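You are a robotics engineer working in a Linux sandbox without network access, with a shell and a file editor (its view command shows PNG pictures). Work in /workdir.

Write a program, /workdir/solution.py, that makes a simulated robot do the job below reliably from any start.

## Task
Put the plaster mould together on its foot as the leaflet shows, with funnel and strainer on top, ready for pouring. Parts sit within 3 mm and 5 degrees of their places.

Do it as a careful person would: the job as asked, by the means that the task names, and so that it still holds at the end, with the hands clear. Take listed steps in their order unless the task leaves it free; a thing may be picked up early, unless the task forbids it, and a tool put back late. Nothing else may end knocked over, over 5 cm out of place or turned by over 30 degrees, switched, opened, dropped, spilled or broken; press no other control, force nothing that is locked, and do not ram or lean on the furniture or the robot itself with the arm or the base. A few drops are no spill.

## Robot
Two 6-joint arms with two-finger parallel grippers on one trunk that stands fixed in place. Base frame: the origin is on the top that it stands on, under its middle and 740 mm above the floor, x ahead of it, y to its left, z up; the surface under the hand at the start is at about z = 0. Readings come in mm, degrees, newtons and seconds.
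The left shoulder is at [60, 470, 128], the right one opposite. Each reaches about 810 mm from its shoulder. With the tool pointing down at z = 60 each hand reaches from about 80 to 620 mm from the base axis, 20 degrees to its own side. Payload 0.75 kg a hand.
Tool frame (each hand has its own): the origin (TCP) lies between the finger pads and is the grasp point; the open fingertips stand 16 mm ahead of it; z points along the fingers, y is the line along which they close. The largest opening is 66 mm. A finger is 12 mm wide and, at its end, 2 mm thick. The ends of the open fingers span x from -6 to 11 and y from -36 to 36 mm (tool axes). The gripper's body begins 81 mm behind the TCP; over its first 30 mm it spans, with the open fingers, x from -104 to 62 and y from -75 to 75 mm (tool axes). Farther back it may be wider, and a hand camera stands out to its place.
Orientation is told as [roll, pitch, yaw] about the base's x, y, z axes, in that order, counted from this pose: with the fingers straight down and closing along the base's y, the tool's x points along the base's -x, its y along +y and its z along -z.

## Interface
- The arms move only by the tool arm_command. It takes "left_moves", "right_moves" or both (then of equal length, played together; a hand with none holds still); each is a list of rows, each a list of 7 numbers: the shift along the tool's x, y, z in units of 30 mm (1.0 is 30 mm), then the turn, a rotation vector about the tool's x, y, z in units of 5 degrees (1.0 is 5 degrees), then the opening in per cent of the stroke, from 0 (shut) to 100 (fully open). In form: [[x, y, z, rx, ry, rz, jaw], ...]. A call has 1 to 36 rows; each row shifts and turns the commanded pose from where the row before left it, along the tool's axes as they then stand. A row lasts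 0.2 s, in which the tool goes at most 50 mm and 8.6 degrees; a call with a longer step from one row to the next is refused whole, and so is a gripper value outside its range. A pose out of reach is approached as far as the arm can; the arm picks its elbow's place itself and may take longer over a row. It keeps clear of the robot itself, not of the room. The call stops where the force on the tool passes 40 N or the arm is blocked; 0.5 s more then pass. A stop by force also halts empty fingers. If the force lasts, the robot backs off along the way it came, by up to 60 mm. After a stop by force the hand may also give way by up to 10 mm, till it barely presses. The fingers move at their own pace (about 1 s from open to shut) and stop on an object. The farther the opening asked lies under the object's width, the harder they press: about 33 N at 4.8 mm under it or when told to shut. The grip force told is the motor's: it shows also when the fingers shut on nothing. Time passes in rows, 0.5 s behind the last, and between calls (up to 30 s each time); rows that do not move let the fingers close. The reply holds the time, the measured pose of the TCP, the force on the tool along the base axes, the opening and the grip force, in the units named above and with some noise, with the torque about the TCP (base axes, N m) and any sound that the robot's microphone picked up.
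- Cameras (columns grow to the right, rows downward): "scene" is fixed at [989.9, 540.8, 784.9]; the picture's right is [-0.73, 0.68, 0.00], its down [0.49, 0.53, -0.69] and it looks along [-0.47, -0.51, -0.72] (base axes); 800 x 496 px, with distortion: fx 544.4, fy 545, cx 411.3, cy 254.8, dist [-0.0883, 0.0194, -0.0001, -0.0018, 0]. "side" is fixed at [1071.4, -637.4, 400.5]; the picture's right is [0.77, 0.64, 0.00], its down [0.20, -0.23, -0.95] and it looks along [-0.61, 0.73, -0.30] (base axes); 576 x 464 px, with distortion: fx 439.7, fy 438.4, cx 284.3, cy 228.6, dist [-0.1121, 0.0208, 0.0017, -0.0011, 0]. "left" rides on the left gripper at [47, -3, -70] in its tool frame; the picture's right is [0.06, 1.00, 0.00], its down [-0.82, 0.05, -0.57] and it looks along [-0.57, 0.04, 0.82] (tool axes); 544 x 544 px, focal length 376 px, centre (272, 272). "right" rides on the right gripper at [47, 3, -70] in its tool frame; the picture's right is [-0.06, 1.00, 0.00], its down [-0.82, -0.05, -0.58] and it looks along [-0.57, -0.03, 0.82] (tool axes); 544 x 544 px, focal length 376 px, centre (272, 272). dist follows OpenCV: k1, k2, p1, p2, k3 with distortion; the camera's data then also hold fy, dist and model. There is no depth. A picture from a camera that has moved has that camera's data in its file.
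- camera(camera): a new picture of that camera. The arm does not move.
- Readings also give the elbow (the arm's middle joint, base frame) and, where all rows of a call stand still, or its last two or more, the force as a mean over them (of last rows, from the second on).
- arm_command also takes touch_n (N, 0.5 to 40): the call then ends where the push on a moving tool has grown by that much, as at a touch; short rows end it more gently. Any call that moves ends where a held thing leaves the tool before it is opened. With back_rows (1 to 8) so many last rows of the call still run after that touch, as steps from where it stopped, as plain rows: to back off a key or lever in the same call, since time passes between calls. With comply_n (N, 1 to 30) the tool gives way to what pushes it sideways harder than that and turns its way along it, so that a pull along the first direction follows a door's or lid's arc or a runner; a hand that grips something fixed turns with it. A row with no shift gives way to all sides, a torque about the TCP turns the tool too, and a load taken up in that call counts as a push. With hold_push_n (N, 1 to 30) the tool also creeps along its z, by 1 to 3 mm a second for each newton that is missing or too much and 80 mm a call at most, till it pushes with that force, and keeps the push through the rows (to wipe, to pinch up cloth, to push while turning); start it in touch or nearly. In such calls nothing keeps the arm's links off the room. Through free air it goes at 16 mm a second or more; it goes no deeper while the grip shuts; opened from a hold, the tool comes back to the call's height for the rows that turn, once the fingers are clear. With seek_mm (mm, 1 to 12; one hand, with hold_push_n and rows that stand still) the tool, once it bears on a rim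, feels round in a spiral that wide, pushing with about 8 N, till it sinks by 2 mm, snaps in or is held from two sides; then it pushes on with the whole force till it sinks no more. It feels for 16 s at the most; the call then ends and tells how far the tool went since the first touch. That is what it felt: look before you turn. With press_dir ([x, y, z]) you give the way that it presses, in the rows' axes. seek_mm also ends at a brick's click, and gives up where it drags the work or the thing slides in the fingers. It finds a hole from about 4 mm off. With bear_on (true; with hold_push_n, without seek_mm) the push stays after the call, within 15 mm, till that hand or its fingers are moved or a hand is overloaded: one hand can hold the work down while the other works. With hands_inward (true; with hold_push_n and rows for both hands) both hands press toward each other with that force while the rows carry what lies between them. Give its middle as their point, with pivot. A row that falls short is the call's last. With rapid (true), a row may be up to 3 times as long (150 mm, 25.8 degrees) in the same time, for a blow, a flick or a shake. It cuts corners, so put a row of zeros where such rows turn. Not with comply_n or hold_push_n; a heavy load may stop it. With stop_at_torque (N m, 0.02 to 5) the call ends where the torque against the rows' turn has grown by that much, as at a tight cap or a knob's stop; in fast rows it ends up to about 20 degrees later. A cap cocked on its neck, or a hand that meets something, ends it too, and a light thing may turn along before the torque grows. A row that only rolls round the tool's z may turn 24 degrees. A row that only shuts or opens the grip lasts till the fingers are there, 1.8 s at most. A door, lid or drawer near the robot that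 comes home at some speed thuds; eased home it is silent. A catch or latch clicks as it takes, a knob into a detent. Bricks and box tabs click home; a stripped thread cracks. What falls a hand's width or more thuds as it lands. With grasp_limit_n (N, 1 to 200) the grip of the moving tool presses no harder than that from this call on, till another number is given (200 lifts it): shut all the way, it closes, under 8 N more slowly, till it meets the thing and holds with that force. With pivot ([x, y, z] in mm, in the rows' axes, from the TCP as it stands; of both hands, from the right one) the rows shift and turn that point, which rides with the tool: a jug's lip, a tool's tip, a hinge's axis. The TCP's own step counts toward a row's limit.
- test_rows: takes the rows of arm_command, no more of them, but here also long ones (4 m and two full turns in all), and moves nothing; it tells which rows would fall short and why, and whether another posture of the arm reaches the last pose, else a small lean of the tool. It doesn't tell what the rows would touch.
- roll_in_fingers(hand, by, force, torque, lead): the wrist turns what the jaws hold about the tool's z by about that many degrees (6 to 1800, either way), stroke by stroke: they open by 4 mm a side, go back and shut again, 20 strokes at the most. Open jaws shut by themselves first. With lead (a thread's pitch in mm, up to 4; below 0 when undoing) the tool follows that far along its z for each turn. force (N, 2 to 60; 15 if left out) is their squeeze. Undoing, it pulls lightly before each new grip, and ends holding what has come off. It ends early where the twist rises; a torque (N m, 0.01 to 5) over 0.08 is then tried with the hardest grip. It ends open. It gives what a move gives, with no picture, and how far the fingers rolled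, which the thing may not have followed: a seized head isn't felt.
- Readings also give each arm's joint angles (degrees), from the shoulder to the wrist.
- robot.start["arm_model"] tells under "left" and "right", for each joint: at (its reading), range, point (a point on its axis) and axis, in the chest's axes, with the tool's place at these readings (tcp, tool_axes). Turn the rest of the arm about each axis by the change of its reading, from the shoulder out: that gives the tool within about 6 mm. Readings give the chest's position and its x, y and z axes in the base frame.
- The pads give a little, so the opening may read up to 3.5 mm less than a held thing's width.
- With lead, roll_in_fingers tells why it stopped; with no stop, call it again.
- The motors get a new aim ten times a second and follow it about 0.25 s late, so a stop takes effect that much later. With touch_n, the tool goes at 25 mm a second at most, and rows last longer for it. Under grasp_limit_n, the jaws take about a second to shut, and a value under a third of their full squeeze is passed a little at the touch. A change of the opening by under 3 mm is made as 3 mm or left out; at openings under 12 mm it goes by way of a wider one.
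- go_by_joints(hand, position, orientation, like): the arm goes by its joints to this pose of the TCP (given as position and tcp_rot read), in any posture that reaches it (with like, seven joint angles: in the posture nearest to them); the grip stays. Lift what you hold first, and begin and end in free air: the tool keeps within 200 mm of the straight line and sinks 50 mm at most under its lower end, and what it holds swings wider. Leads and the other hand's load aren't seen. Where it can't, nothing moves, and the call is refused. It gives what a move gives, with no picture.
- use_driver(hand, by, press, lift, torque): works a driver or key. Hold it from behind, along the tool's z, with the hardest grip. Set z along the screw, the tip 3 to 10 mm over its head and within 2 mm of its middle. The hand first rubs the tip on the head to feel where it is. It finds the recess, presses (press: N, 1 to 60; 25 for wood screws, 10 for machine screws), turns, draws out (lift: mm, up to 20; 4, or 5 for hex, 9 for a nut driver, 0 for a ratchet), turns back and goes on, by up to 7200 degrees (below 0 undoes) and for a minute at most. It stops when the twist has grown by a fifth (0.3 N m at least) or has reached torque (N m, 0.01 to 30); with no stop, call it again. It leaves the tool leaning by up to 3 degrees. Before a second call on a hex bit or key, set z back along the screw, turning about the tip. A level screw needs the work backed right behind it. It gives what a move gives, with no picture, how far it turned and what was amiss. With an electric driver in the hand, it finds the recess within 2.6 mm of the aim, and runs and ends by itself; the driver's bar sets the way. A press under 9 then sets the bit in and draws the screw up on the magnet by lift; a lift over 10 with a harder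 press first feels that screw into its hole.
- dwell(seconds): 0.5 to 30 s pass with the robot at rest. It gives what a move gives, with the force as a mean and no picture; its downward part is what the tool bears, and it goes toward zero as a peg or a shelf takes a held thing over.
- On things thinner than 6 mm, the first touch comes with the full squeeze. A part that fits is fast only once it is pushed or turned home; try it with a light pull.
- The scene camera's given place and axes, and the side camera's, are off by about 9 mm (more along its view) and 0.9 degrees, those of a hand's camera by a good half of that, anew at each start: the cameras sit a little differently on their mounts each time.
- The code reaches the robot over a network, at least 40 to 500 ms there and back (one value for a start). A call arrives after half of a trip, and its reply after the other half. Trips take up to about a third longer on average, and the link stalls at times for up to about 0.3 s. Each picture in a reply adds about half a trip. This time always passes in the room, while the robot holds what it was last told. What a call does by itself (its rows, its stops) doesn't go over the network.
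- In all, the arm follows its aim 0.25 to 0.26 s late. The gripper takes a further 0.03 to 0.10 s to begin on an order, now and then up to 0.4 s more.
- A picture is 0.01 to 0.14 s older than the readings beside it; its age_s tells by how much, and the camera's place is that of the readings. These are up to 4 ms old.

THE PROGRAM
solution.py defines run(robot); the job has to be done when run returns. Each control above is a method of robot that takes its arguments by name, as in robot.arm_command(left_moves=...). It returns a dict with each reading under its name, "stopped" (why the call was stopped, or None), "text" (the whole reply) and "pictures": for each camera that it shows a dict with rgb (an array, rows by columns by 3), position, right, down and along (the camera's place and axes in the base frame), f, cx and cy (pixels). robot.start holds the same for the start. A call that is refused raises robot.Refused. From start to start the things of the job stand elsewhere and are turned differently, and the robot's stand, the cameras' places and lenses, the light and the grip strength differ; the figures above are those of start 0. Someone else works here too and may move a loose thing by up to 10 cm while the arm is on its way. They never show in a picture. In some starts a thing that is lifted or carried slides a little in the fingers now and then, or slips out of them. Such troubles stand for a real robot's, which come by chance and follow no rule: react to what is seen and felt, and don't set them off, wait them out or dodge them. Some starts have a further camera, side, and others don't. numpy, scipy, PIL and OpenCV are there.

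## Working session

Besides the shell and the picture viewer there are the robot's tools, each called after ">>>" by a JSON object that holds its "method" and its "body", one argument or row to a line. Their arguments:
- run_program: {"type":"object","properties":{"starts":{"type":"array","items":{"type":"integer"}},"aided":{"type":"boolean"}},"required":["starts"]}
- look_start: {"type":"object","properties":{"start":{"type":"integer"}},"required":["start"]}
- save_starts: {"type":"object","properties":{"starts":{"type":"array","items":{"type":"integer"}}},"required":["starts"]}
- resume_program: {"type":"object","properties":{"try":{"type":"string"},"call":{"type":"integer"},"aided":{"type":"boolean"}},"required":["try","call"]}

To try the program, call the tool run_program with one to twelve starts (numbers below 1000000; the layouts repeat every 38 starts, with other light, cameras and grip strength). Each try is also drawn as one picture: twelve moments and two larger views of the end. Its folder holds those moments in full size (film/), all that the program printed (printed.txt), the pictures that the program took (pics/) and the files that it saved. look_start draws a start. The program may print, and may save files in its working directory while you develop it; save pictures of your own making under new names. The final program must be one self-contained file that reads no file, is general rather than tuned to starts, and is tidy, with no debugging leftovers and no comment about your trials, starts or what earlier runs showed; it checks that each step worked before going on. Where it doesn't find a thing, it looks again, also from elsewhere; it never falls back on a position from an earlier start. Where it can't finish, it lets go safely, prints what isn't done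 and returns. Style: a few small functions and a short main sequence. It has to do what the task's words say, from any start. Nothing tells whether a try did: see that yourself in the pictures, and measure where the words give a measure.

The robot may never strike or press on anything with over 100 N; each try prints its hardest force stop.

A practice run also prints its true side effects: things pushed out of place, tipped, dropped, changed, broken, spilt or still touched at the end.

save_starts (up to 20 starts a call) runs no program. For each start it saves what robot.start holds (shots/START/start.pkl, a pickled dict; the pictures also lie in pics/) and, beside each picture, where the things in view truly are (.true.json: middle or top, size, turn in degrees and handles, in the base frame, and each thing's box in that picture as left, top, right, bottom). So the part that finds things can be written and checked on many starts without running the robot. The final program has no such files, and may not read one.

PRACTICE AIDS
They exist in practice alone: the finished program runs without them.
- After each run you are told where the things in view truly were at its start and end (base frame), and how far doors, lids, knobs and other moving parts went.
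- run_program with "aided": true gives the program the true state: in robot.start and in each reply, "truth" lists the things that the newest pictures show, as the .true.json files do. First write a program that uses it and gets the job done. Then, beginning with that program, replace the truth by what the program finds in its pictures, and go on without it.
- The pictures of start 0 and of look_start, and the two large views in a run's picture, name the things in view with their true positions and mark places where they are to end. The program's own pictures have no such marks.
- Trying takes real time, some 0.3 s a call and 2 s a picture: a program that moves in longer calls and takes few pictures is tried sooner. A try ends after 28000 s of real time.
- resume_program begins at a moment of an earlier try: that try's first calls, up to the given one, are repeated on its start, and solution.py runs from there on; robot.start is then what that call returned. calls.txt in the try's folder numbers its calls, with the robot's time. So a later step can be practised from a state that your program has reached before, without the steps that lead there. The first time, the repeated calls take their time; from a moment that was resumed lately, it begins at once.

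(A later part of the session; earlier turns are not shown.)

>>> {"method": "run_program", "body": {
  "starts": [400,401,402,403,404,405,406,407,408,409,410,411]
}}

```text
start 400: the program ran to its end; ended at 680 s after 286 calls; force stops 0; side effects: none; picture: runs/038_start400/film.png
truly, at the start (base frame, mm): mould foot middle [470.0, -10.0, 15.0], turned 90.0 degrees; mould wall middle [537.0, -401.0, 55.0], turned -175.0 degrees; mould wall middle [497.0, -249.0, 55.0], turned -170.0 degrees; mould wall middle [394.0, -347.0, 55.0], turned 50.0 degrees; mould hoop middle [590.0, 245.0, 19.0], turned 100.0 degrees; pouring collar middle [510.0, 350.0, 25.0], turned 90.0 degrees; slip funnel middle [460.0, 225.0, 42.0], turned 180.0 degrees; slip strainer middle [357.0, 384.0, 21.0], turned 93.0 degrees; mould leaflet middle [178.0, 17.0, 133.0], turned 92.0 degrees; mould wall board middle [495.0, -300.0, 5.0], turned 90.0 degrees
truly, at the end (base frame, mm): mould foot middle [471.0, -9.0, 15.0], turned 90.0 degrees; mould wall middle [500.0, -8.0, 65.0], turned -60.0 degrees; mould wall middle [455.0, 15.0, 65.0], turned 60.0 degrees; mould wall middle [458.0, -35.0, 65.0], turned 180.0 degrees; mould hoop middle [471.0, -9.0, 95.0], turned 90.0 degrees; pouring collar middle [471.0, -10.0, 119.0], turned 90.0 degrees; slip funnel middle [470.0, -10.0, 146.0], turned 5.0 degrees; slip strainer middle [471.0, 16.0, 178.0], turned 90.0 degrees; mould wall board middle [495.0, -300.0, 5.0], turned 90.0 degrees; mould fittings board middle [495.0, 280.0, 5.0], turned 90.0 degrees
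Trouble: stopped in row 8 (left hand): the held thing left the tool
Trouble: stopped in row 15 (left hand): the held thing left the tool
Trouble: the strainer is not where it was
The mould is ready for pouring.

start 401: the program ran to its end; ended at 927 s after 300 calls; force stops 0; side effects: none; picture: runs/038_start401/film.png
truly, at the start (base frame, mm): mould foot middle [470.0, -10.0, 15.0], turned 90.0 degrees; mould wall middle [597.0, -407.0, 55.0], turned -159.0 degrees; mould wall middle [497.0, -249.0, 55.0], turned -170.0 degrees; mould wall middle [394.0, -347.0, 55.0], turned 50.0 degrees; mould hoop middle [590.0, 245.0, 19.0], turned 100.0 degrees; pouring collar middle [510.0, 350.0, 25.0], turned 90.0 degrees; slip funnel middle [460.0, 225.0, 42.0], turned 180.0 degrees; slip strainer middle [359.0, 358.0, 21.0], turned 176.0 degrees; mould leaflet middle [183.0, -9.0, 133.0], turned 89.0 degrees; mould fittings board middle [495.0, 280.0, 5.0], turned 90.0 degrees; mould wall board middle [495.0, -300.0, 5.0], turned 90.0 degrees
truly, at the end (base frame, mm): mould foot middle [470.0, -10.0, 15.0], turned 90.0 degrees; mould wall middle [499.0, -9.0, 65.0], turned -62.0 degrees; mould wall middle [455.0, 14.0, 65.0], turned 59.0 degrees; mould wall middle [457.0, -35.0, 65.0], turned 179.0 degrees; mould hoop middle [470.0, -9.0, 95.0], turned 88.0 degrees; pouring collar middle [470.0, -10.0, 119.0], turned 90.0 degrees; slip funnel middle [470.0, -10.0, 146.0], turned 74.0 degrees; slip strainer middle [471.0, 16.0, 178.0], turned 89.0 degrees; mould wall board middle [495.0, -300.0, 5.0], turned 90.0 degrees; mould fittings board middle [495.0, 280.0, 5.0], turned 90.0 degrees
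The mould is ready for pouring.

start 402: the program ran to its end; ended at 571 s after 234 calls; force stops 0; side effects: none; picture: runs/038_start402/film.png
truly, at the start (base frame, mm): mould foot middle [470.0, -10.0, 15.0], turned 90.0 degrees; mould wall middle [520.0, -416.0, 55.0], turned 176.0 degrees; mould wall middle [500.0, -255.0, 55.0], turned -170.0 degrees; mould wall middle [397.0, -353.0, 55.0], turned 50.0 degrees; mould hoop middle [590.0, 245.0, 19.0], turned 100.0 degrees; pouring collar middle [510.0, 350.0, 25.0], turned 90.0 degrees; slip funnel middle [460.0, 225.0, 42.0], turned 180.0 degrees; slip strainer middle [354.0, 397.0, 21.0], turned 52.0 degrees; mould leaflet middle [183.0, -4.0, 133.0], turned 88.0 degrees; mould fittings board middle [495.0, 280.0, 5.0], turned 90.0 degrees; mould wall board middle [498.0, -306.0, 5.0], turned 90.0 degrees
truly, at the end (base frame, mm): mould foot middle [471.0, -9.0, 15.0], turned 90.0 degrees; mould wall middle [499.0, -8.0, 65.0], turned -60.0 degrees; mould wall middle [455.0, 14.0, 65.0], turned 61.0 degrees; mould wall middle [458.0, -35.0, 65.0], turned -179.0 degrees; mould hoop middle [471.0, -9.0, 95.0], turned 90.0 degrees; pouring collar middle [471.0, -9.0, 119.0], turned 89.0 degrees; slip funnel middle [471.0, -9.0, 146.0], turned 1.0 degrees; slip strainer middle [471.0, 16.0, 178.0], turned 90.0 degrees; mould wall board middle [498.0, -306.0, 5.0], turned 90.0 degrees; mould fittings board middle [495.0, 280.0, 5.0], turned 90.0 degrees
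The mould is ready for pouring.

start 403: the program ran to its end; ended at 632 s after 287 calls; force stops 0; side effects: none; picture: runs/038_start403/film.png
truly, at the start (base frame, mm): mould foot middle [470.0, -10.0, 15.0], turned 90.0 degrees; mould wall middle [548.0, -410.0, 55.0], turned -137.0 degrees; mould wall middle [497.0, -249.0, 55.0], turned -170.0 degrees; mould wall middle [394.0, -347.0, 55.0], turned 50.0 degrees; mould hoop middle [635.0, 313.0, 19.0], turned 4.0 degrees; pouring collar middle [510.0, 350.0, 25.0], turned 90.0 degrees; slip funnel middle [460.0, 225.0, 42.0], turned 180.0 degrees; slip strainer middle [336.0, 377.0, 21.0], turned -158.0 degrees; mould leaflet middle [184.0, -5.0, 133.0], turned 91.0 degrees; mould fittings board middle [495.0, 280.0, 5.0], turned 90.0 degrees; mould wall board middle [495.0, -300.0, 5.0], turned 90.0 degrees
truly, at the end (base frame, mm): mould foot middle [472.0, -9.0, 15.0], turned 90.0 degrees; mould wall middle [501.0, -8.0, 65.0], turned -60.0 degrees; mould wall middle [457.0, 15.0, 65.0], turned 60.0 degrees; mould wall middle [459.0, -36.0, 65.0], turned -180.0 degrees; mould hoop middle [472.0, -10.0, 95.0], turned -91.0 degrees; pouring collar middle [473.0, -8.0, 119.0], turned 90.0 degrees; slip funnel middle [473.0, -7.0, 146.0], turned 93.0 degrees; slip strainer middle [473.0, 17.0, 178.0], turned 90.0 degrees; mould fittings board middle [495.0, 280.0, 5.0], turned 90.0 degrees; mould wall board middle [495.0, -300.0, 5.0], turned 90.0 degrees
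The mould is ready for pouring.

start 404: the program ran to its end; ended at 758 s after 322 calls; force stops 0; side effects: none; picture: runs/038_start404/film.png
truly, at the start (base frame, mm): mould foot middle [470.0, 40.0, 15.0], turned 90.0 degrees; mould wall middle [523.0, -327.0, 55.0], turned 14.0 degrees; mould wall middle [497.0, -199.0, 55.0], turned -170.0 degrees; mould wall middle [394.0, -297.0, 55.0], turned 50.0 degrees; mould hoop middle [590.0, 295.0, 19.0], turned 100.0 degrees; pouring collar middle [510.0, 400.0, 25.0], turned 90.0 degrees; slip funnel middle [460.0, 275.0, 42.0], turned 180.0 degrees; slip strainer middle [346.0, 451.0, 20.0], turned -116.0 degrees; mould leaflet middle [181.0, 56.0, 133.0], turned 89.0 degrees; mould fittings board middle [495.0, 330.0, 5.0], turned 90.0 degrees; mould wall board middle [495.0, -250.0, 5.0], turned 90.0 degrees
truly, at the end (base frame, mm): mould foot middle [470.0, 40.0, 15.0], turned 90.0 degrees; mould wall middle [499.0, 41.0, 65.0], turned -60.0 degrees; mould wall middle [454.0, 64.0, 65.0], turned 60.0 degrees; mould wall middle [458.0, 14.0, 65.0], turned 179.0 degrees; mould hoop middle [470.0, 39.0, 95.0], turned 90.0 degrees; pouring collar middle [472.0, 40.0, 119.0], turned 91.0 degrees; slip funnel middle [471.0, 41.0, 146.0], turned 33.0 degrees; slip strainer middle [471.0, 66.0, 178.0], turned 91.0 degrees; mould fittings board middle [495.0, 330.0, 5.0], turned 90.0 degrees; mould wall board middle [495.0, -250.0, 5.0], turned 90.0 degrees
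Trouble: the wall cannot be brought over its seat
The mould is ready for pouring.

start 405: the program ran to its end; ended at 684 s after 303 calls; force stops 0; side effects: none; picture: runs/038_start405/film.png
truly, at the start (base frame, mm): mould foot middle [470.0, -60.0, 15.0], turned 90.0 degrees; mould wall middle [591.0, -402.0, 55.0], turned 105.0 degrees; mould wall middle [497.0, -299.0, 55.0], turned -170.0 degrees; mould wall middle [394.0, -397.0, 55.0], turned 50.0 degrees; mould hoop middle [590.0, 195.0, 19.0], turned 100.0 degrees; pouring collar middle [510.0, 300.0, 25.0], turned 90.0 degrees; slip funnel middle [460.0, 175.0, 42.0], turned 180.0 degrees; slip strainer middle [395.0, 364.0, 17.0], turned 108.0 degrees; mould leaflet middle [169.0, -41.0, 133.0], turned 89.0 degrees; mould fittings board middle [495.0, 230.0, 5.0], turned 90.0 degrees; mould wall board middle [495.0, -350.0, 5.0], turned 90.0 degrees
truly, at the end (base frame, mm): mould foot middle [470.0, -60.0, 15.0], turned 90.0 degrees; mould wall middle [498.0, -58.0, 65.0], turned -60.0 degrees; mould wall middle [454.0, -36.0, 65.0], turned 61.0 degrees; mould wall middle [457.0, -86.0, 65.0], turned -180.0 degrees; mould hoop middle [471.0, -60.0, 95.0], turned -89.0 degrees; pouring collar middle [470.0, -60.0, 119.0], turned 92.0 degrees; slip funnel middle [470.0, -59.0, 146.0], turned 14.0 degrees; slip strainer middle [470.0, -34.0, 178.0], turned 91.0 degrees; mould wall board middle [495.0, -350.0, 5.0], turned 90.0 degrees; mould fittings board middle [495.0, 230.0, 5.0], turned 90.0 degrees
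Trouble: the hoop is not where it was
The mould is ready for pouring.

start 406: the program ran to its end; ended at 876 s after 367 calls; force stops 0; side effects: none; picture: runs/038_start406/film.png
truly, at the start (base frame, mm): mould foot middle [470.0, 90.0, 15.0], turned 90.0 degrees; mould wall middle [569.0, -300.0, 55.0], turned -94.0 degrees; mould wall middle [497.0, -149.0, 55.0], turned -170.0 degrees; mould wall middle [394.0, -247.0, 55.0], turned 50.0 degrees; mould hoop middle [590.0, 345.0, 19.0], turned 100.0 degrees; pouring collar middle [510.0, 450.0, 25.0], turned 90.0 degrees; slip funnel middle [460.0, 325.0, 42.0], turned 180.0 degrees; slip strainer middle [301.0, 432.0, 13.0], turned -86.0 degrees; mould leaflet middle [160.0, 112.0, 133.0], turned 89.0 degrees; mould wall board middle [495.0, -200.0, 5.0], turned 90.0 degrees; mould fittings board middle [495.0, 380.0, 5.0], turned 90.0 degrees
truly, at the end (base frame, mm): mould foot middle [470.0, 90.0, 15.0], turned 90.0 degrees; mould wall middle [499.0, 91.0, 65.0], turned -61.0 degrees; mould wall middle [454.0, 115.0, 65.0], turned 58.0 degrees; mould wall middle [456.0, 65.0, 65.0], turned 178.0 degrees; mould hoop middle [470.0, 90.0, 95.0], turned 88.0 degrees; pouring collar middle [470.0, 90.0, 119.0], turned 89.0 degrees; slip funnel middle [469.0, 89.0, 146.0], turned 26.0 degrees; slip strainer middle [470.0, 116.0, 178.0], turned 89.0 degrees; mould fittings board middle [496.0, 380.0, 5.0], turned 90.0 degrees; mould wall board middle [495.0, -200.0, 5.0], turned 90.0 degrees; mould leaflet middle [160.0, 112.0, 133.0], turned 89.0 degrees
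Trouble: the wall is not where it was
Trouble: the funnel is not where it was
The mould is ready for pouring.

start 407: the program ran to its end; ended at 546 s after 235 calls; force stops 0; side effects: none; picture: runs/038_start407/film.png
truly, at the start (base frame, mm): mould foot middle [470.0, -10.0, 15.0], turned 90.0 degrees; mould wall middle [563.0, -413.0, 55.0], turned -165.0 degrees; mould wall middle [497.0, -249.0, 55.0], turned -170.0 degrees; mould wall middle [394.0, -347.0, 55.0], turned 50.0 degrees; mould hoop middle [590.0, 245.0, 19.0], turned 100.0 degrees; pouring collar middle [510.0, 350.0, 25.0], turned 90.0 degrees; slip funnel middle [460.0, 225.0, 42.0], turned 180.0 degrees; slip strainer middle [342.0, 355.0, 21.0], turned 93.0 degrees; mould leaflet middle [160.0, 3.0, 133.0], turned 89.0 degrees; mould fittings board middle [495.0, 280.0, 5.0], turned 90.0 degrees; mould wall board middle [495.0, -300.0, 5.0], turned 90.0 degrees
truly, at the end (base frame, mm): mould foot middle [470.0, -10.0, 15.0], turned 90.0 degrees; mould wall middle [499.0, -8.0, 65.0], turned -61.0 degrees; mould wall middle [455.0, 14.0, 65.0], turned 60.0 degrees; mould wall middle [458.0, -35.0, 65.0], turned -180.0 degrees; mould hoop middle [470.0, -9.0, 95.0], turned 90.0 degrees; pouring collar middle [471.0, -10.0, 119.0], turned 89.0 degrees; slip funnel middle [471.0, -10.0, 146.0], turned 3.0 degrees; slip strainer middle [471.0, 16.0, 178.0], turned 90.0 degrees; mould fittings board middle [495.0, 280.0, 5.0], turned 90.0 degrees; mould wall board middle [495.0, -300.0, 5.0], turned 90.0 degrees
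The mould is ready for pouring.

start 408: the program ran to its end; ended at 565 s after 255 calls; force stops 0; side effects: none; picture: runs/038_start408/film.png
truly, at the start (base frame, mm): mould foot middle [472.0, -13.0, 15.0], turned 91.0 degrees; mould wall middle [522.0, -387.0, 55.0], turned 50.0 degrees; mould wall middle [497.0, -249.0, 55.0], turned -170.0 degrees; mould wall middle [394.0, -347.0, 55.0], turned 50.0 degrees; mould hoop middle [590.0, 245.0, 19.0], turned 100.0 degrees; pouring collar middle [510.0, 350.0, 25.0], turned 90.0 degrees; slip funnel middle [460.0, 225.0, 42.0], turned 180.0 degrees; slip strainer middle [325.0, 350.0, 19.0], turned 75.0 degrees; mould leaflet middle [172.0, -3.0, 133.0], turned 93.0 degrees; mould fittings board middle [495.0, 280.0, 5.0], turned 90.0 degrees; mould wall board middle [495.0, -300.0, 5.0], turned 90.0 degrees
truly, at the end (base frame, mm): mould foot middle [472.0, -13.0, 15.0], turned 91.0 degrees; mould wall middle [501.0, -11.0, 65.0], turned -60.0 degrees; mould wall middle [457.0, 11.0, 65.0], turned 61.0 degrees; mould wall middle [459.0, -40.0, 65.0], turned -179.0 degrees; mould hoop middle [473.0, -14.0, 95.0], turned 90.0 degrees; pouring collar middle [472.0, -14.0, 119.0], turned 90.0 degrees; slip funnel middle [472.0, -13.0, 146.0], turned 90.0 degrees; slip strainer middle [472.0, 13.0, 178.0], turned 90.0 degrees; mould wall board middle [495.0, -300.0, 5.0], turned 90.0 degrees; mould fittings board middle [495.0, 280.0, 5.0], turned 90.0 degrees
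Trouble: stopped in row 5 (right hand): the held thing left the tool
Trouble: the strainer is not where it was
The mould is ready for pouring.

start 409: the program ran to its end; ended at 672 s after 275 calls; force stops 0; side effects: none; picture: runs/038_start409/film.png
truly, at the start (base frame, mm): mould foot middle [470.0, -10.0, 15.0], turned 90.0 degrees; mould wall middle [614.0, -414.0, 55.0], turned -170.0 degrees; mould wall middle [497.0, -249.0, 55.0], turned -170.0 degrees; mould wall middle [394.0, -347.0, 55.0], turned 50.0 degrees; mould hoop middle [590.0, 245.0, 19.0], turned 100.0 degrees; pouring collar middle [510.0, 350.0, 25.0], turned 90.0 degrees; slip funnel middle [460.0, 225.0, 42.0], turned 180.0 degrees; slip strainer middle [346.0, 417.0, 17.0], turned 107.0 degrees; mould leaflet middle [190.0, -10.0, 133.0], turned 90.0 degrees; mould wall board middle [495.0, -300.0, 5.0], turned 90.0 degrees; mould fittings board middle [495.0, 280.0, 5.0], turned 90.0 degrees
truly, at the end (base frame, mm): mould foot middle [470.0, -10.0, 15.0], turned 90.0 degrees; mould wall middle [499.0, -8.0, 65.0], turned -60.0 degrees; mould wall middle [454.0, 14.0, 65.0], turned 61.0 degrees; mould wall middle [457.0, -36.0, 65.0], turned 180.0 degrees; mould hoop middle [471.0, -10.0, 95.0], turned 91.0 degrees; pouring collar middle [470.0, -10.0, 119.0], turned 179.0 degrees; slip funnel middle [470.0, -9.0, 146.0], turned 17.0 degrees; slip strainer middle [470.0, 17.0, 178.0], turned 90.0 degrees; mould wall board middle [495.0, -300.0, 5.0], turned 90.0 degrees; mould fittings board middle [495.0, 280.0, 5.0], turned 90.0 degrees
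The mould is ready for pouring.

start 410: the program ran to its end; ended at 711 s after 291 calls; force stops 0; side effects: none; picture: runs/038_start410/film.png
truly, at the start (base frame, mm): mould foot middle [470.0, 40.0, 15.0], turned 90.0 degrees; mould wall middle [557.0, -359.0, 55.0], turned 19.0 degrees; mould wall middle [497.0, -199.0, 55.0], turned -170.0 degrees; mould wall middle [394.0, -297.0, 55.0], turned 50.0 degrees; mould hoop middle [590.0, 295.0, 19.0], turned 100.0 degrees; pouring collar middle [510.0, 400.0, 25.0], turned 90.0 degrees; slip funnel middle [460.0, 275.0, 42.0], turned 180.0 degrees; slip strainer middle [368.0, 436.0, 21.0], turned -70.0 degrees; mould leaflet middle [188.0, 45.0, 133.0], turned 90.0 degrees; mould wall board middle [495.0, -250.0, 5.0], turned 90.0 degrees; mould fittings board middle [495.0, 330.0, 5.0], turned 90.0 degrees
truly, at the end (base frame, mm): mould foot middle [470.0, 40.0, 15.0], turned 90.0 degrees; mould wall middle [499.0, 41.0, 65.0], turned -59.0 degrees; mould wall middle [454.0, 64.0, 65.0], turned 60.0 degrees; mould wall middle [458.0, 14.0, 65.0], turned 180.0 degrees; mould hoop middle [470.0, 39.0, 95.0], turned 90.0 degrees; pouring collar middle [471.0, 39.0, 119.0], turned 90.0 degrees; slip funnel middle [471.0, 40.0, 146.0], turned 61.0 degrees; slip strainer middle [470.0, 66.0, 178.0], turned 89.0 degrees; mould fittings board middle [495.0, 330.0, 5.0], turned 90.0 degrees; mould wall board middle [495.0, -250.0, 5.0], turned 90.0 degrees
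The mould is ready for pouring.

start 411: the program ran to its end; ended at 844 s after 323 calls; force stops 0; side effects: none; picture: runs/038_start411/film.png
truly, at the start (base frame, mm): mould foot middle [470.0, -10.0, 15.0], turned 90.0 degrees; mould wall middle [567.0, -483.0, 20.0], turned 1.0 degrees; mould wall middle [497.0, -249.0, 55.0], turned -170.0 degrees; mould wall middle [394.0, -347.0, 55.0], turned 50.0 degrees; mould hoop middle [590.0, 245.0, 19.0], turned 100.0 degrees; pouring collar middle [510.0, 350.0, 25.0], turned 90.0 degrees; slip funnel middle [460.0, 225.0, 42.0], turned 180.0 degrees; slip strainer middle [314.0, 394.0, 16.0], turned 71.0 degrees; mould leaflet middle [190.0, -10.0, 133.0], turned 90.0 degrees; mould fittings board middle [495.0, 280.0, 5.0], turned 90.0 degrees; mould wall board middle [495.0, -300.0, 5.0], turned 90.0 degrees
truly, at the end (base frame, mm): mould foot middle [471.0, -9.0, 15.0], turned 90.0 degrees; mould wall middle [500.0, -7.0, 65.0], turned -59.0 degrees; mould wall middle [455.0, 15.0, 65.0], turned 61.0 degrees; mould wall middle [459.0, -35.0, 65.0], turned 180.0 degrees; mould hoop middle [472.0, -9.0, 95.0], turned 89.0 degrees; pouring collar middle [471.0, -9.0, 119.0], turned 88.0 degrees; slip funnel middle [471.0, -9.0, 146.0], turned 75.0 degrees; slip strainer middle [471.0, 17.0, 178.0], turned 90.0 degrees; mould wall board middle [495.0, -300.0, 5.0], turned 90.0 degrees; mould fittings board middle [495.0, 280.0, 5.0], turned 90.0 degrees
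Trouble: stopped in row 27 (right hand): the held thing left the tool
Trouble: stopped in row 5 (left hand): the held thing left the tool
The mould is ready for pouring.
```

```bash
cd /workdir; ls runs/038_start411 runs/038_start411/film; cat dev/t50.py | head -40
```

```text
runs/038_start411:
calls.txt
film
film.png
pics
printed.txt
solution.py

runs/038_start411/film:
00_0s.png
01_34s.png
02_84s.png
03_114s.png
04_144s.png
05_182s.png
06_262s.png
07_333s.png
08_415s.png
09_520s.png
10_735s.png
11_844s.png
import sys,glob,pickle,re,numpy as np
np.set_printoptions(suppress=True,precision=1,linewidth=200)
for d in sorted(sum((glob.glob(f'/workdir/runs/{p}_start*') for p in sys.argv[1:]),[])):
    try: L=pickle.load(open(d+'/log.pkl','rb'))
    except Exception: continue
    T={}
    for e in L[-2:]:
        for t in e['truth']: T[t['name']]=t
    if 'slip strainer' not in T or T['slip strainer']['centre'][2]<170 or 'mould foot' not in T: continue
    f=np.array(T['mould foot']['centre'][:2]); o=[]
    last=[l for l in open(d+'/dbg.txt') if ' built ' in l][-7:]
    est={l.split()[2]:np.array(re.search(r'\[(.*?)\]',l).group(1).split(),float)[:2] for l in last}
    for n in ('mould hoop','pouring collar','slip funnel','slip strainer'):
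        if n not in T: o.append('?'); continue
        c=T[n]['centre'][:2]-f
        if 'strainer' in n: a=np.radians(T[n]['yaw']); c=c-26*np.array([np.cos(a),np.sin(a)])
        o.append('%s %.1f/%.1f'%(n.split()[1][:3],np.hypot(*c),np.hypot(*est.get(n.split()[1],(9,9)))))
    if max(float(x.split()[1].split('/')[k]) for x in o if x!='?' for k in (0,1))>1.9: print(d.split('/')[-1],*o)
    else: print('.',end='')
```

View /workdir/runs/038_start411/film.png

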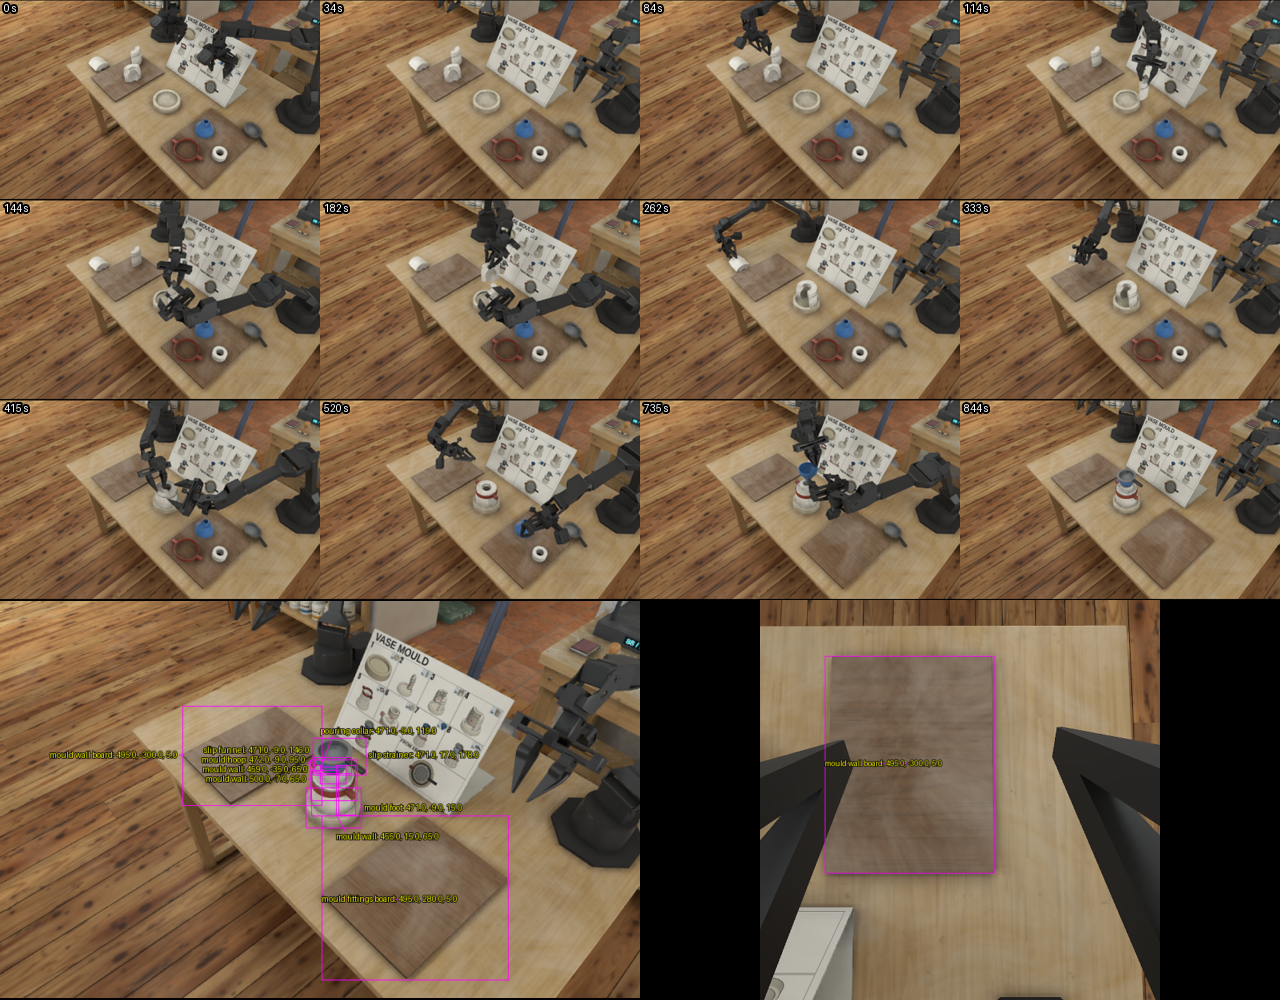

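```bash
cd /workdir && cat src/10_math.py src/20_shapes.py
```

```text
"""Puts the plaster vase mould together on its foot, in the order of its leaflet.

Parts are found by fitting their edges to pictures. One hand carries a part while the
other hand's camera watches and steers it into place. Units: mm, degrees, newtons.
"""
import copy
from collections import namedtuple
from operator import attrgetter

import cv2
import numpy as np
from scipy.linalg import block_diag
from scipy.spatial.transform import Rotation

# ---------------------------------------------------------------- poses

UP = np.array([0.0, 0.0, 1.0])
inv = np.linalg.inv
norm = np.linalg.norm


def shift(x=0.0, y=0.0, z=0.0):
    pose = np.eye(4)
    pose[:3, 3] = x, y, z
    return pose


def turn(axis, degrees):
    i, j = {"x": (1, 2), "y": (2, 0), "z": (0, 1)}[axis]
    pose = np.eye(4)
    pose[i, i] = pose[j, j] = np.cos(np.radians(degrees))
    pose[j, i] = np.sin(np.radians(degrees))
    pose[i, j] = -pose[j, i]
    return pose


def make_pose(axes, position):
    pose = shift(*position)
    pose[:3, :3] = axes
    return pose


def rotation(vector):
    return cv2.Rodrigues(np.radians(np.asarray(vector, float)))[0]


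def rotation_vector(axes):
    return Rotation.from_matrix(axes[:3, :3]).as_rotvec(degrees=True)


def apply(pose, points):
    return np.asarray(points, float) @ pose[:3, :3].T + pose[:3, 3]


def nudged(pose, step, pivot):
    """The pose shifted by step[:3] and turned about the pivot by the rotation vector step[3:]."""
    axes = rotation(step[3:])
    return make_pose(axes @ pose[:3, :3], axes @ (pose[:3, 3] - pivot) + pivot + step[:3])


def step_between(start, end, pivot):
    """The step with which nudged() turns start into end."""
    motion = end @ inv(start)
    return np.r_[apply(motion, pivot) - pivot, rotation_vector(motion)]


def doubt(*deviations):
    """The covariance of independent errors of these sizes."""
    return np.diag(np.square(deviations, dtype=float))


def unit(vector):
    return vector / (norm(vector, axis=-1, keepdims=True) + 1e-12)


def bearing(vector):
    return np.degrees(np.arctan2(vector[1], vector[0]))


def wrap(degrees, period=360):
    return (degrees + period / 2) % period - period / 2


def tilt_of(pose):
    return np.degrees(np.arccos(np.clip(pose[2, 2], -1, 1)))


# ---------------------------------------------------------------- shapes of the parts

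def line(start, end, spacing=2.5):
    """Points along an edge, each followed by the edge's direction."""
    start, end = np.array(start, float), np.array(end, float)
    count = max(1, round(norm(end - start) / spacing))
    points = start + (end - start) * (np.arange(count)[:, None] + 0.5) / count
    return np.hstack([points, np.tile(unit(end - start), (count, 1))])


def ring(radius, z, half_angle):
    count = round(np.radians(2 * half_angle) * radius / 2.5)
    angle = np.radians(half_angle) * ((2 * np.arange(count) + 1) / count - 1)
    cos, sin = np.cos(angle), np.sin(angle)
    return np.column_stack([radius * cos, radius * sin, z + 0 * cos, -sin, cos, 0 * cos])


def box_edges(low, high):
    corners = [np.where([k & 1, k & 2, k & 4], high, low) for k in range(8)]
    return [line(corners[k], corners[k | bit]) for k in range(8) for bit in (1, 2, 4) if not k & bit]


def thinned(points, spacing):
    return points[np.unique(np.round(points / spacing), axis=0, return_index=True)[1]]


class Shape:
    """A turned part: its (radius, height) profile, the corners of it that show as rings, and
    the stretches of it that show as an outline. Lugs and handles are boxes. spin is the turn after
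    which it looks the same (0: any), and rests are the tilts at which it can lie."""

    def __init__(self, name, colour, profile, rings, sides, boxes=(), lines=(), half_angle=180, spin=0, rests=(0,)):
        self.name, self.colour, self.half_angle, self.spin = name, colour, half_angle, spin
        self.profile, self.sides, self.boxes = np.array(profile, float), sides, np.array(boxes, float)
        self.fixed_edges = np.vstack([ring(*profile[i], half_angle) for i in rings] + list(lines)
                                     + [edge for box in boxes for edge in box_edges(*box)])
        rims = [ring(r, z, half_angle)[:, :3] for r, z in profile if r > 1]
        self.hull = np.vstack(rims + [self.fixed_edges[:, :3]])
        outline = np.vstack([line((*a, 0), (*b, 0))[:, :2] for a, b in zip(profile, profile[1:] + profile[:1])])
        self.skin = np.vstack([ring(r, z, half_angle)[:, :3] for r, z in outline if r > 1]
                              + [np.mgrid[[slice(a, b, 2) for a, b in zip(*box)]].reshape(3, -1).T for box in boxes])
        self.sparse, self.dense = thinned(self.hull, 19), thinned(self.hull, 7)
        self.middle = (self.hull.min(0) + self.hull.max(0)) / 2
        self.radius = norm(self.hull - self.middle, axis=1).max()
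        self.rests = [self.grounded(turn("y", angle)) for angle in rests]
        section = np.zeros((400, 300), np.uint8)
        cv2.fillPoly(section, [np.round((self.profile + [0, 2]) * 64).astype(np.int32)], 1, shift=4)
        self.depth = cv2.distanceTransform(section, cv2.DIST_L2, 3) / 4

    def grounded(self, pose):
        """The pose shifted so that the part touches the table, with its middle over the origin."""
        return shift(*-np.r_[apply(pose, self.middle)[:2], apply(pose, self.hull)[:, 2].min()]) @ pose

    def contains(self, points):
        x, y, z = np.moveaxis(points, -1, 0)
        radius = np.hypot(x, y)
        rows, columns = np.clip(z * 4 + 8.5, 0, 399).astype(int), np.minimum(radius * 4 + 0.5, 299).astype(int)
        inside = self.depth[rows, columns] > 0.45
        if self.half_angle < 180:
            key = np.maximum(0, 3.1 - 0.8 * abs(radius - KEY_RADIUS))
            inside &= 0.866 * x - 0.5 * abs(y) > 0.45 - np.sign(y) * key
        for low, high in self.boxes:
            inside |= ((points > low + 0.3) & (points < high - 0.3)).all(-1)
        return inside

    def edges(self, eye):
        """The fixed edges, and the outline of the round faces as seen from the eye."""
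        found = [self.fixed_edges]
        for i in self.sides:
            (r0, z0), (r1, z1) = self.profile[i], self.profile[i + 1]
            cos = (r0 - (r1 - r0) / (z1 - z0) * (z0 - eye[2])) / max(np.hypot(eye[0], eye[1]), 1e-6)
            for sign in (-1, 1) if abs(cos) < 1 else ():
                angle = wrap(bearing(eye) + sign * np.degrees(np.arccos(cos)))
                if abs(angle) < self.half_angle:
                    found.append(line(*apply(turn("z", angle), [(r0, 0, z0), (r1, 0, z1)])))
        return np.vstack(found)


KEY_RADIUS = 40.8
WALL_PROFILE = [(50.85, 0), (50.85, 66.2), (46.87, 66.2), (46.87, 88.1), (44.85, 90.1), (23.2, 90.1), (20.9, 88),
                (20.9, 83.1), (16.4, 83.1), (16.3, 76), (17.5, 70), (20.3, 62), (24.3, 55), (28.3, 48),
                (31, 42), (32.1, 36), (31.7, 30), (30.3, 22), (27.9, 15), (23.3, 7), (17.7, 0)]


def wall_face_edges(side, key_width):
    """The edges of one joint face of a wall: its groove (side -1) or its tongue (side 1)."""
    def at(radius, z, height=0.0):
        return apply(turn("z", 60 * side), (radius, height - 0.15 * side, z))

    inner, outer = KEY_RADIUS - key_width, KEY_RADIUS + key_width
    outline = WALL_PROFILE[:4], [(inner, 90)] + WALL_PROFILE[5:] + [(inner, 0), (inner, 90)]
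    edges = [line(at(*a), at(*b)) for chain in outline for a, b in zip(chain, chain[1:])]
    edges += [line(at(KEY_RADIUS, 0, 3.1), at(KEY_RADIUS, 90, 3.1)), line(at(outer, 0), at(outer, 66))]
    return edges + [line(at(r, z), at(KEY_RADIUS, z, 3.1)) for r in (inner, outer) for z in (0, 90)]


FOOT = Shape("foot", "pale", [(0, 0), (64.4, 0), (65.9, 1.7), (65.9, 27.9), (64.2, 30.2), (53.85, 30), (51.8, 28),
                              (51.8, 20.1), (0, 20.1)], rings=[2, 3, 4, 5, 6, 7], sides=[2])
WALL = Shape("wall", "pale", WALL_PROFILE, rings=[0, 1, 2, 3, 4, 5, 8, 20], sides=[0, 2], half_angle=59.8,
             lines=wall_face_edges(-1, 4.2) + wall_face_edges(1, 3.8), spin=360, rests=(0, 90, -90))
HOOP = Shape("hoop", "red", [(48.1, 0.1), (50.33, 0.1), (50.33, 18.1), (48.1, 18)], rings=[0, 1, 2, 3], sides=[1],
             boxes=[((50.2, -6.2, 2), (72.6, 6.2, 16.5)), ((-72.6, -6.2, 2), (-50.2, 6.2, 16.5))], spin=180)
COLLAR = Shape("collar", "pale", [(14.3, 0), (19.3, 0), (20, 6.7), (28.9, 6.7), (28.9, 29.7), (28.35, 31), (15.5, 30.9),
                                  (14.3, 29.5)], rings=[0, 1, 3, 4, 5, 6], sides=[3], rests=(0, 90, 180))
FUNNEL = Shape("funnel", "blue", [(9.55, 0), (11.8, 0), (13.2, 4), (13.2, 19.8), (20.6, 19.8), (40.55, 49.3),
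                                  (40.6, 64), (37.5, 64.1), (37.5, 51), (18.5, 23), (9.55, 22)],
               rings=[0, 1, 3, 4, 5, 6, 7], sides=[1, 2, 4, 5], rests=(180, 59, 0))
STRAINER = Shape("strainer", "pale", [(0, 0), (34.75, 0), (34.75, 11), (43.08, 11), (43.08, 14), (32.38, 14),
                                      (31.9, 1.15), (0, 1.15)], rings=[1, 3, 4, 5, 6], sides=[1], spin=360,
                 boxes=[((42.9, -5.9, 13.2), (92, 5.9, 21))], rests=(0, 175))


class Gripper:
    """The room that a gripper takes at some opening, in its tool frame."""
    middle, radius = np.array([0.0, 0.0, -70.0]), 150.0

    def __init__(self, width, margin):
        self.width, self.margin = width, margin

    def contains(self, points):
        x, y, z = np.moveaxis(points, -1, 0)
        back, out, margin = 16 - z, abs(y) - self.width / 2, self.margin
        finger = ((back > -margin) & (back < 100) & (out > -margin) & (out < np.minimum(2 + 0.45 * back, 34) + margin)
                  & (x > -1.4 - 0.36 * back - margin) & (x < np.minimum(8.7 + 0.21 * back, 22) + margin))
        knuckle = (z < -30) & (z > -85) & (out > -margin) & (out < 34 + margin) & (x > 0) & (x < 24 + margin)
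        body = (z < -78) & (abs(y) < np.where(z > -112, 70, 35)) & (abs(x + 5) < 35)
        return finger | knuckle | body


class Thing:
    """A shape at a pose. Its doubt, a covariance, tells by what step that pose may be off; its score
    what share of its edge points in view were found; its step where it is built in."""

    def __init__(self, shape, pose, doubt=None):
        self.shape, self.pose, self.doubt = shape, pose, doubt
        self.score, self.seen, self.step = 0.0, 0, None

    @property
    def pivot(self):
        return apply(self.pose, self.shape.middle)
```

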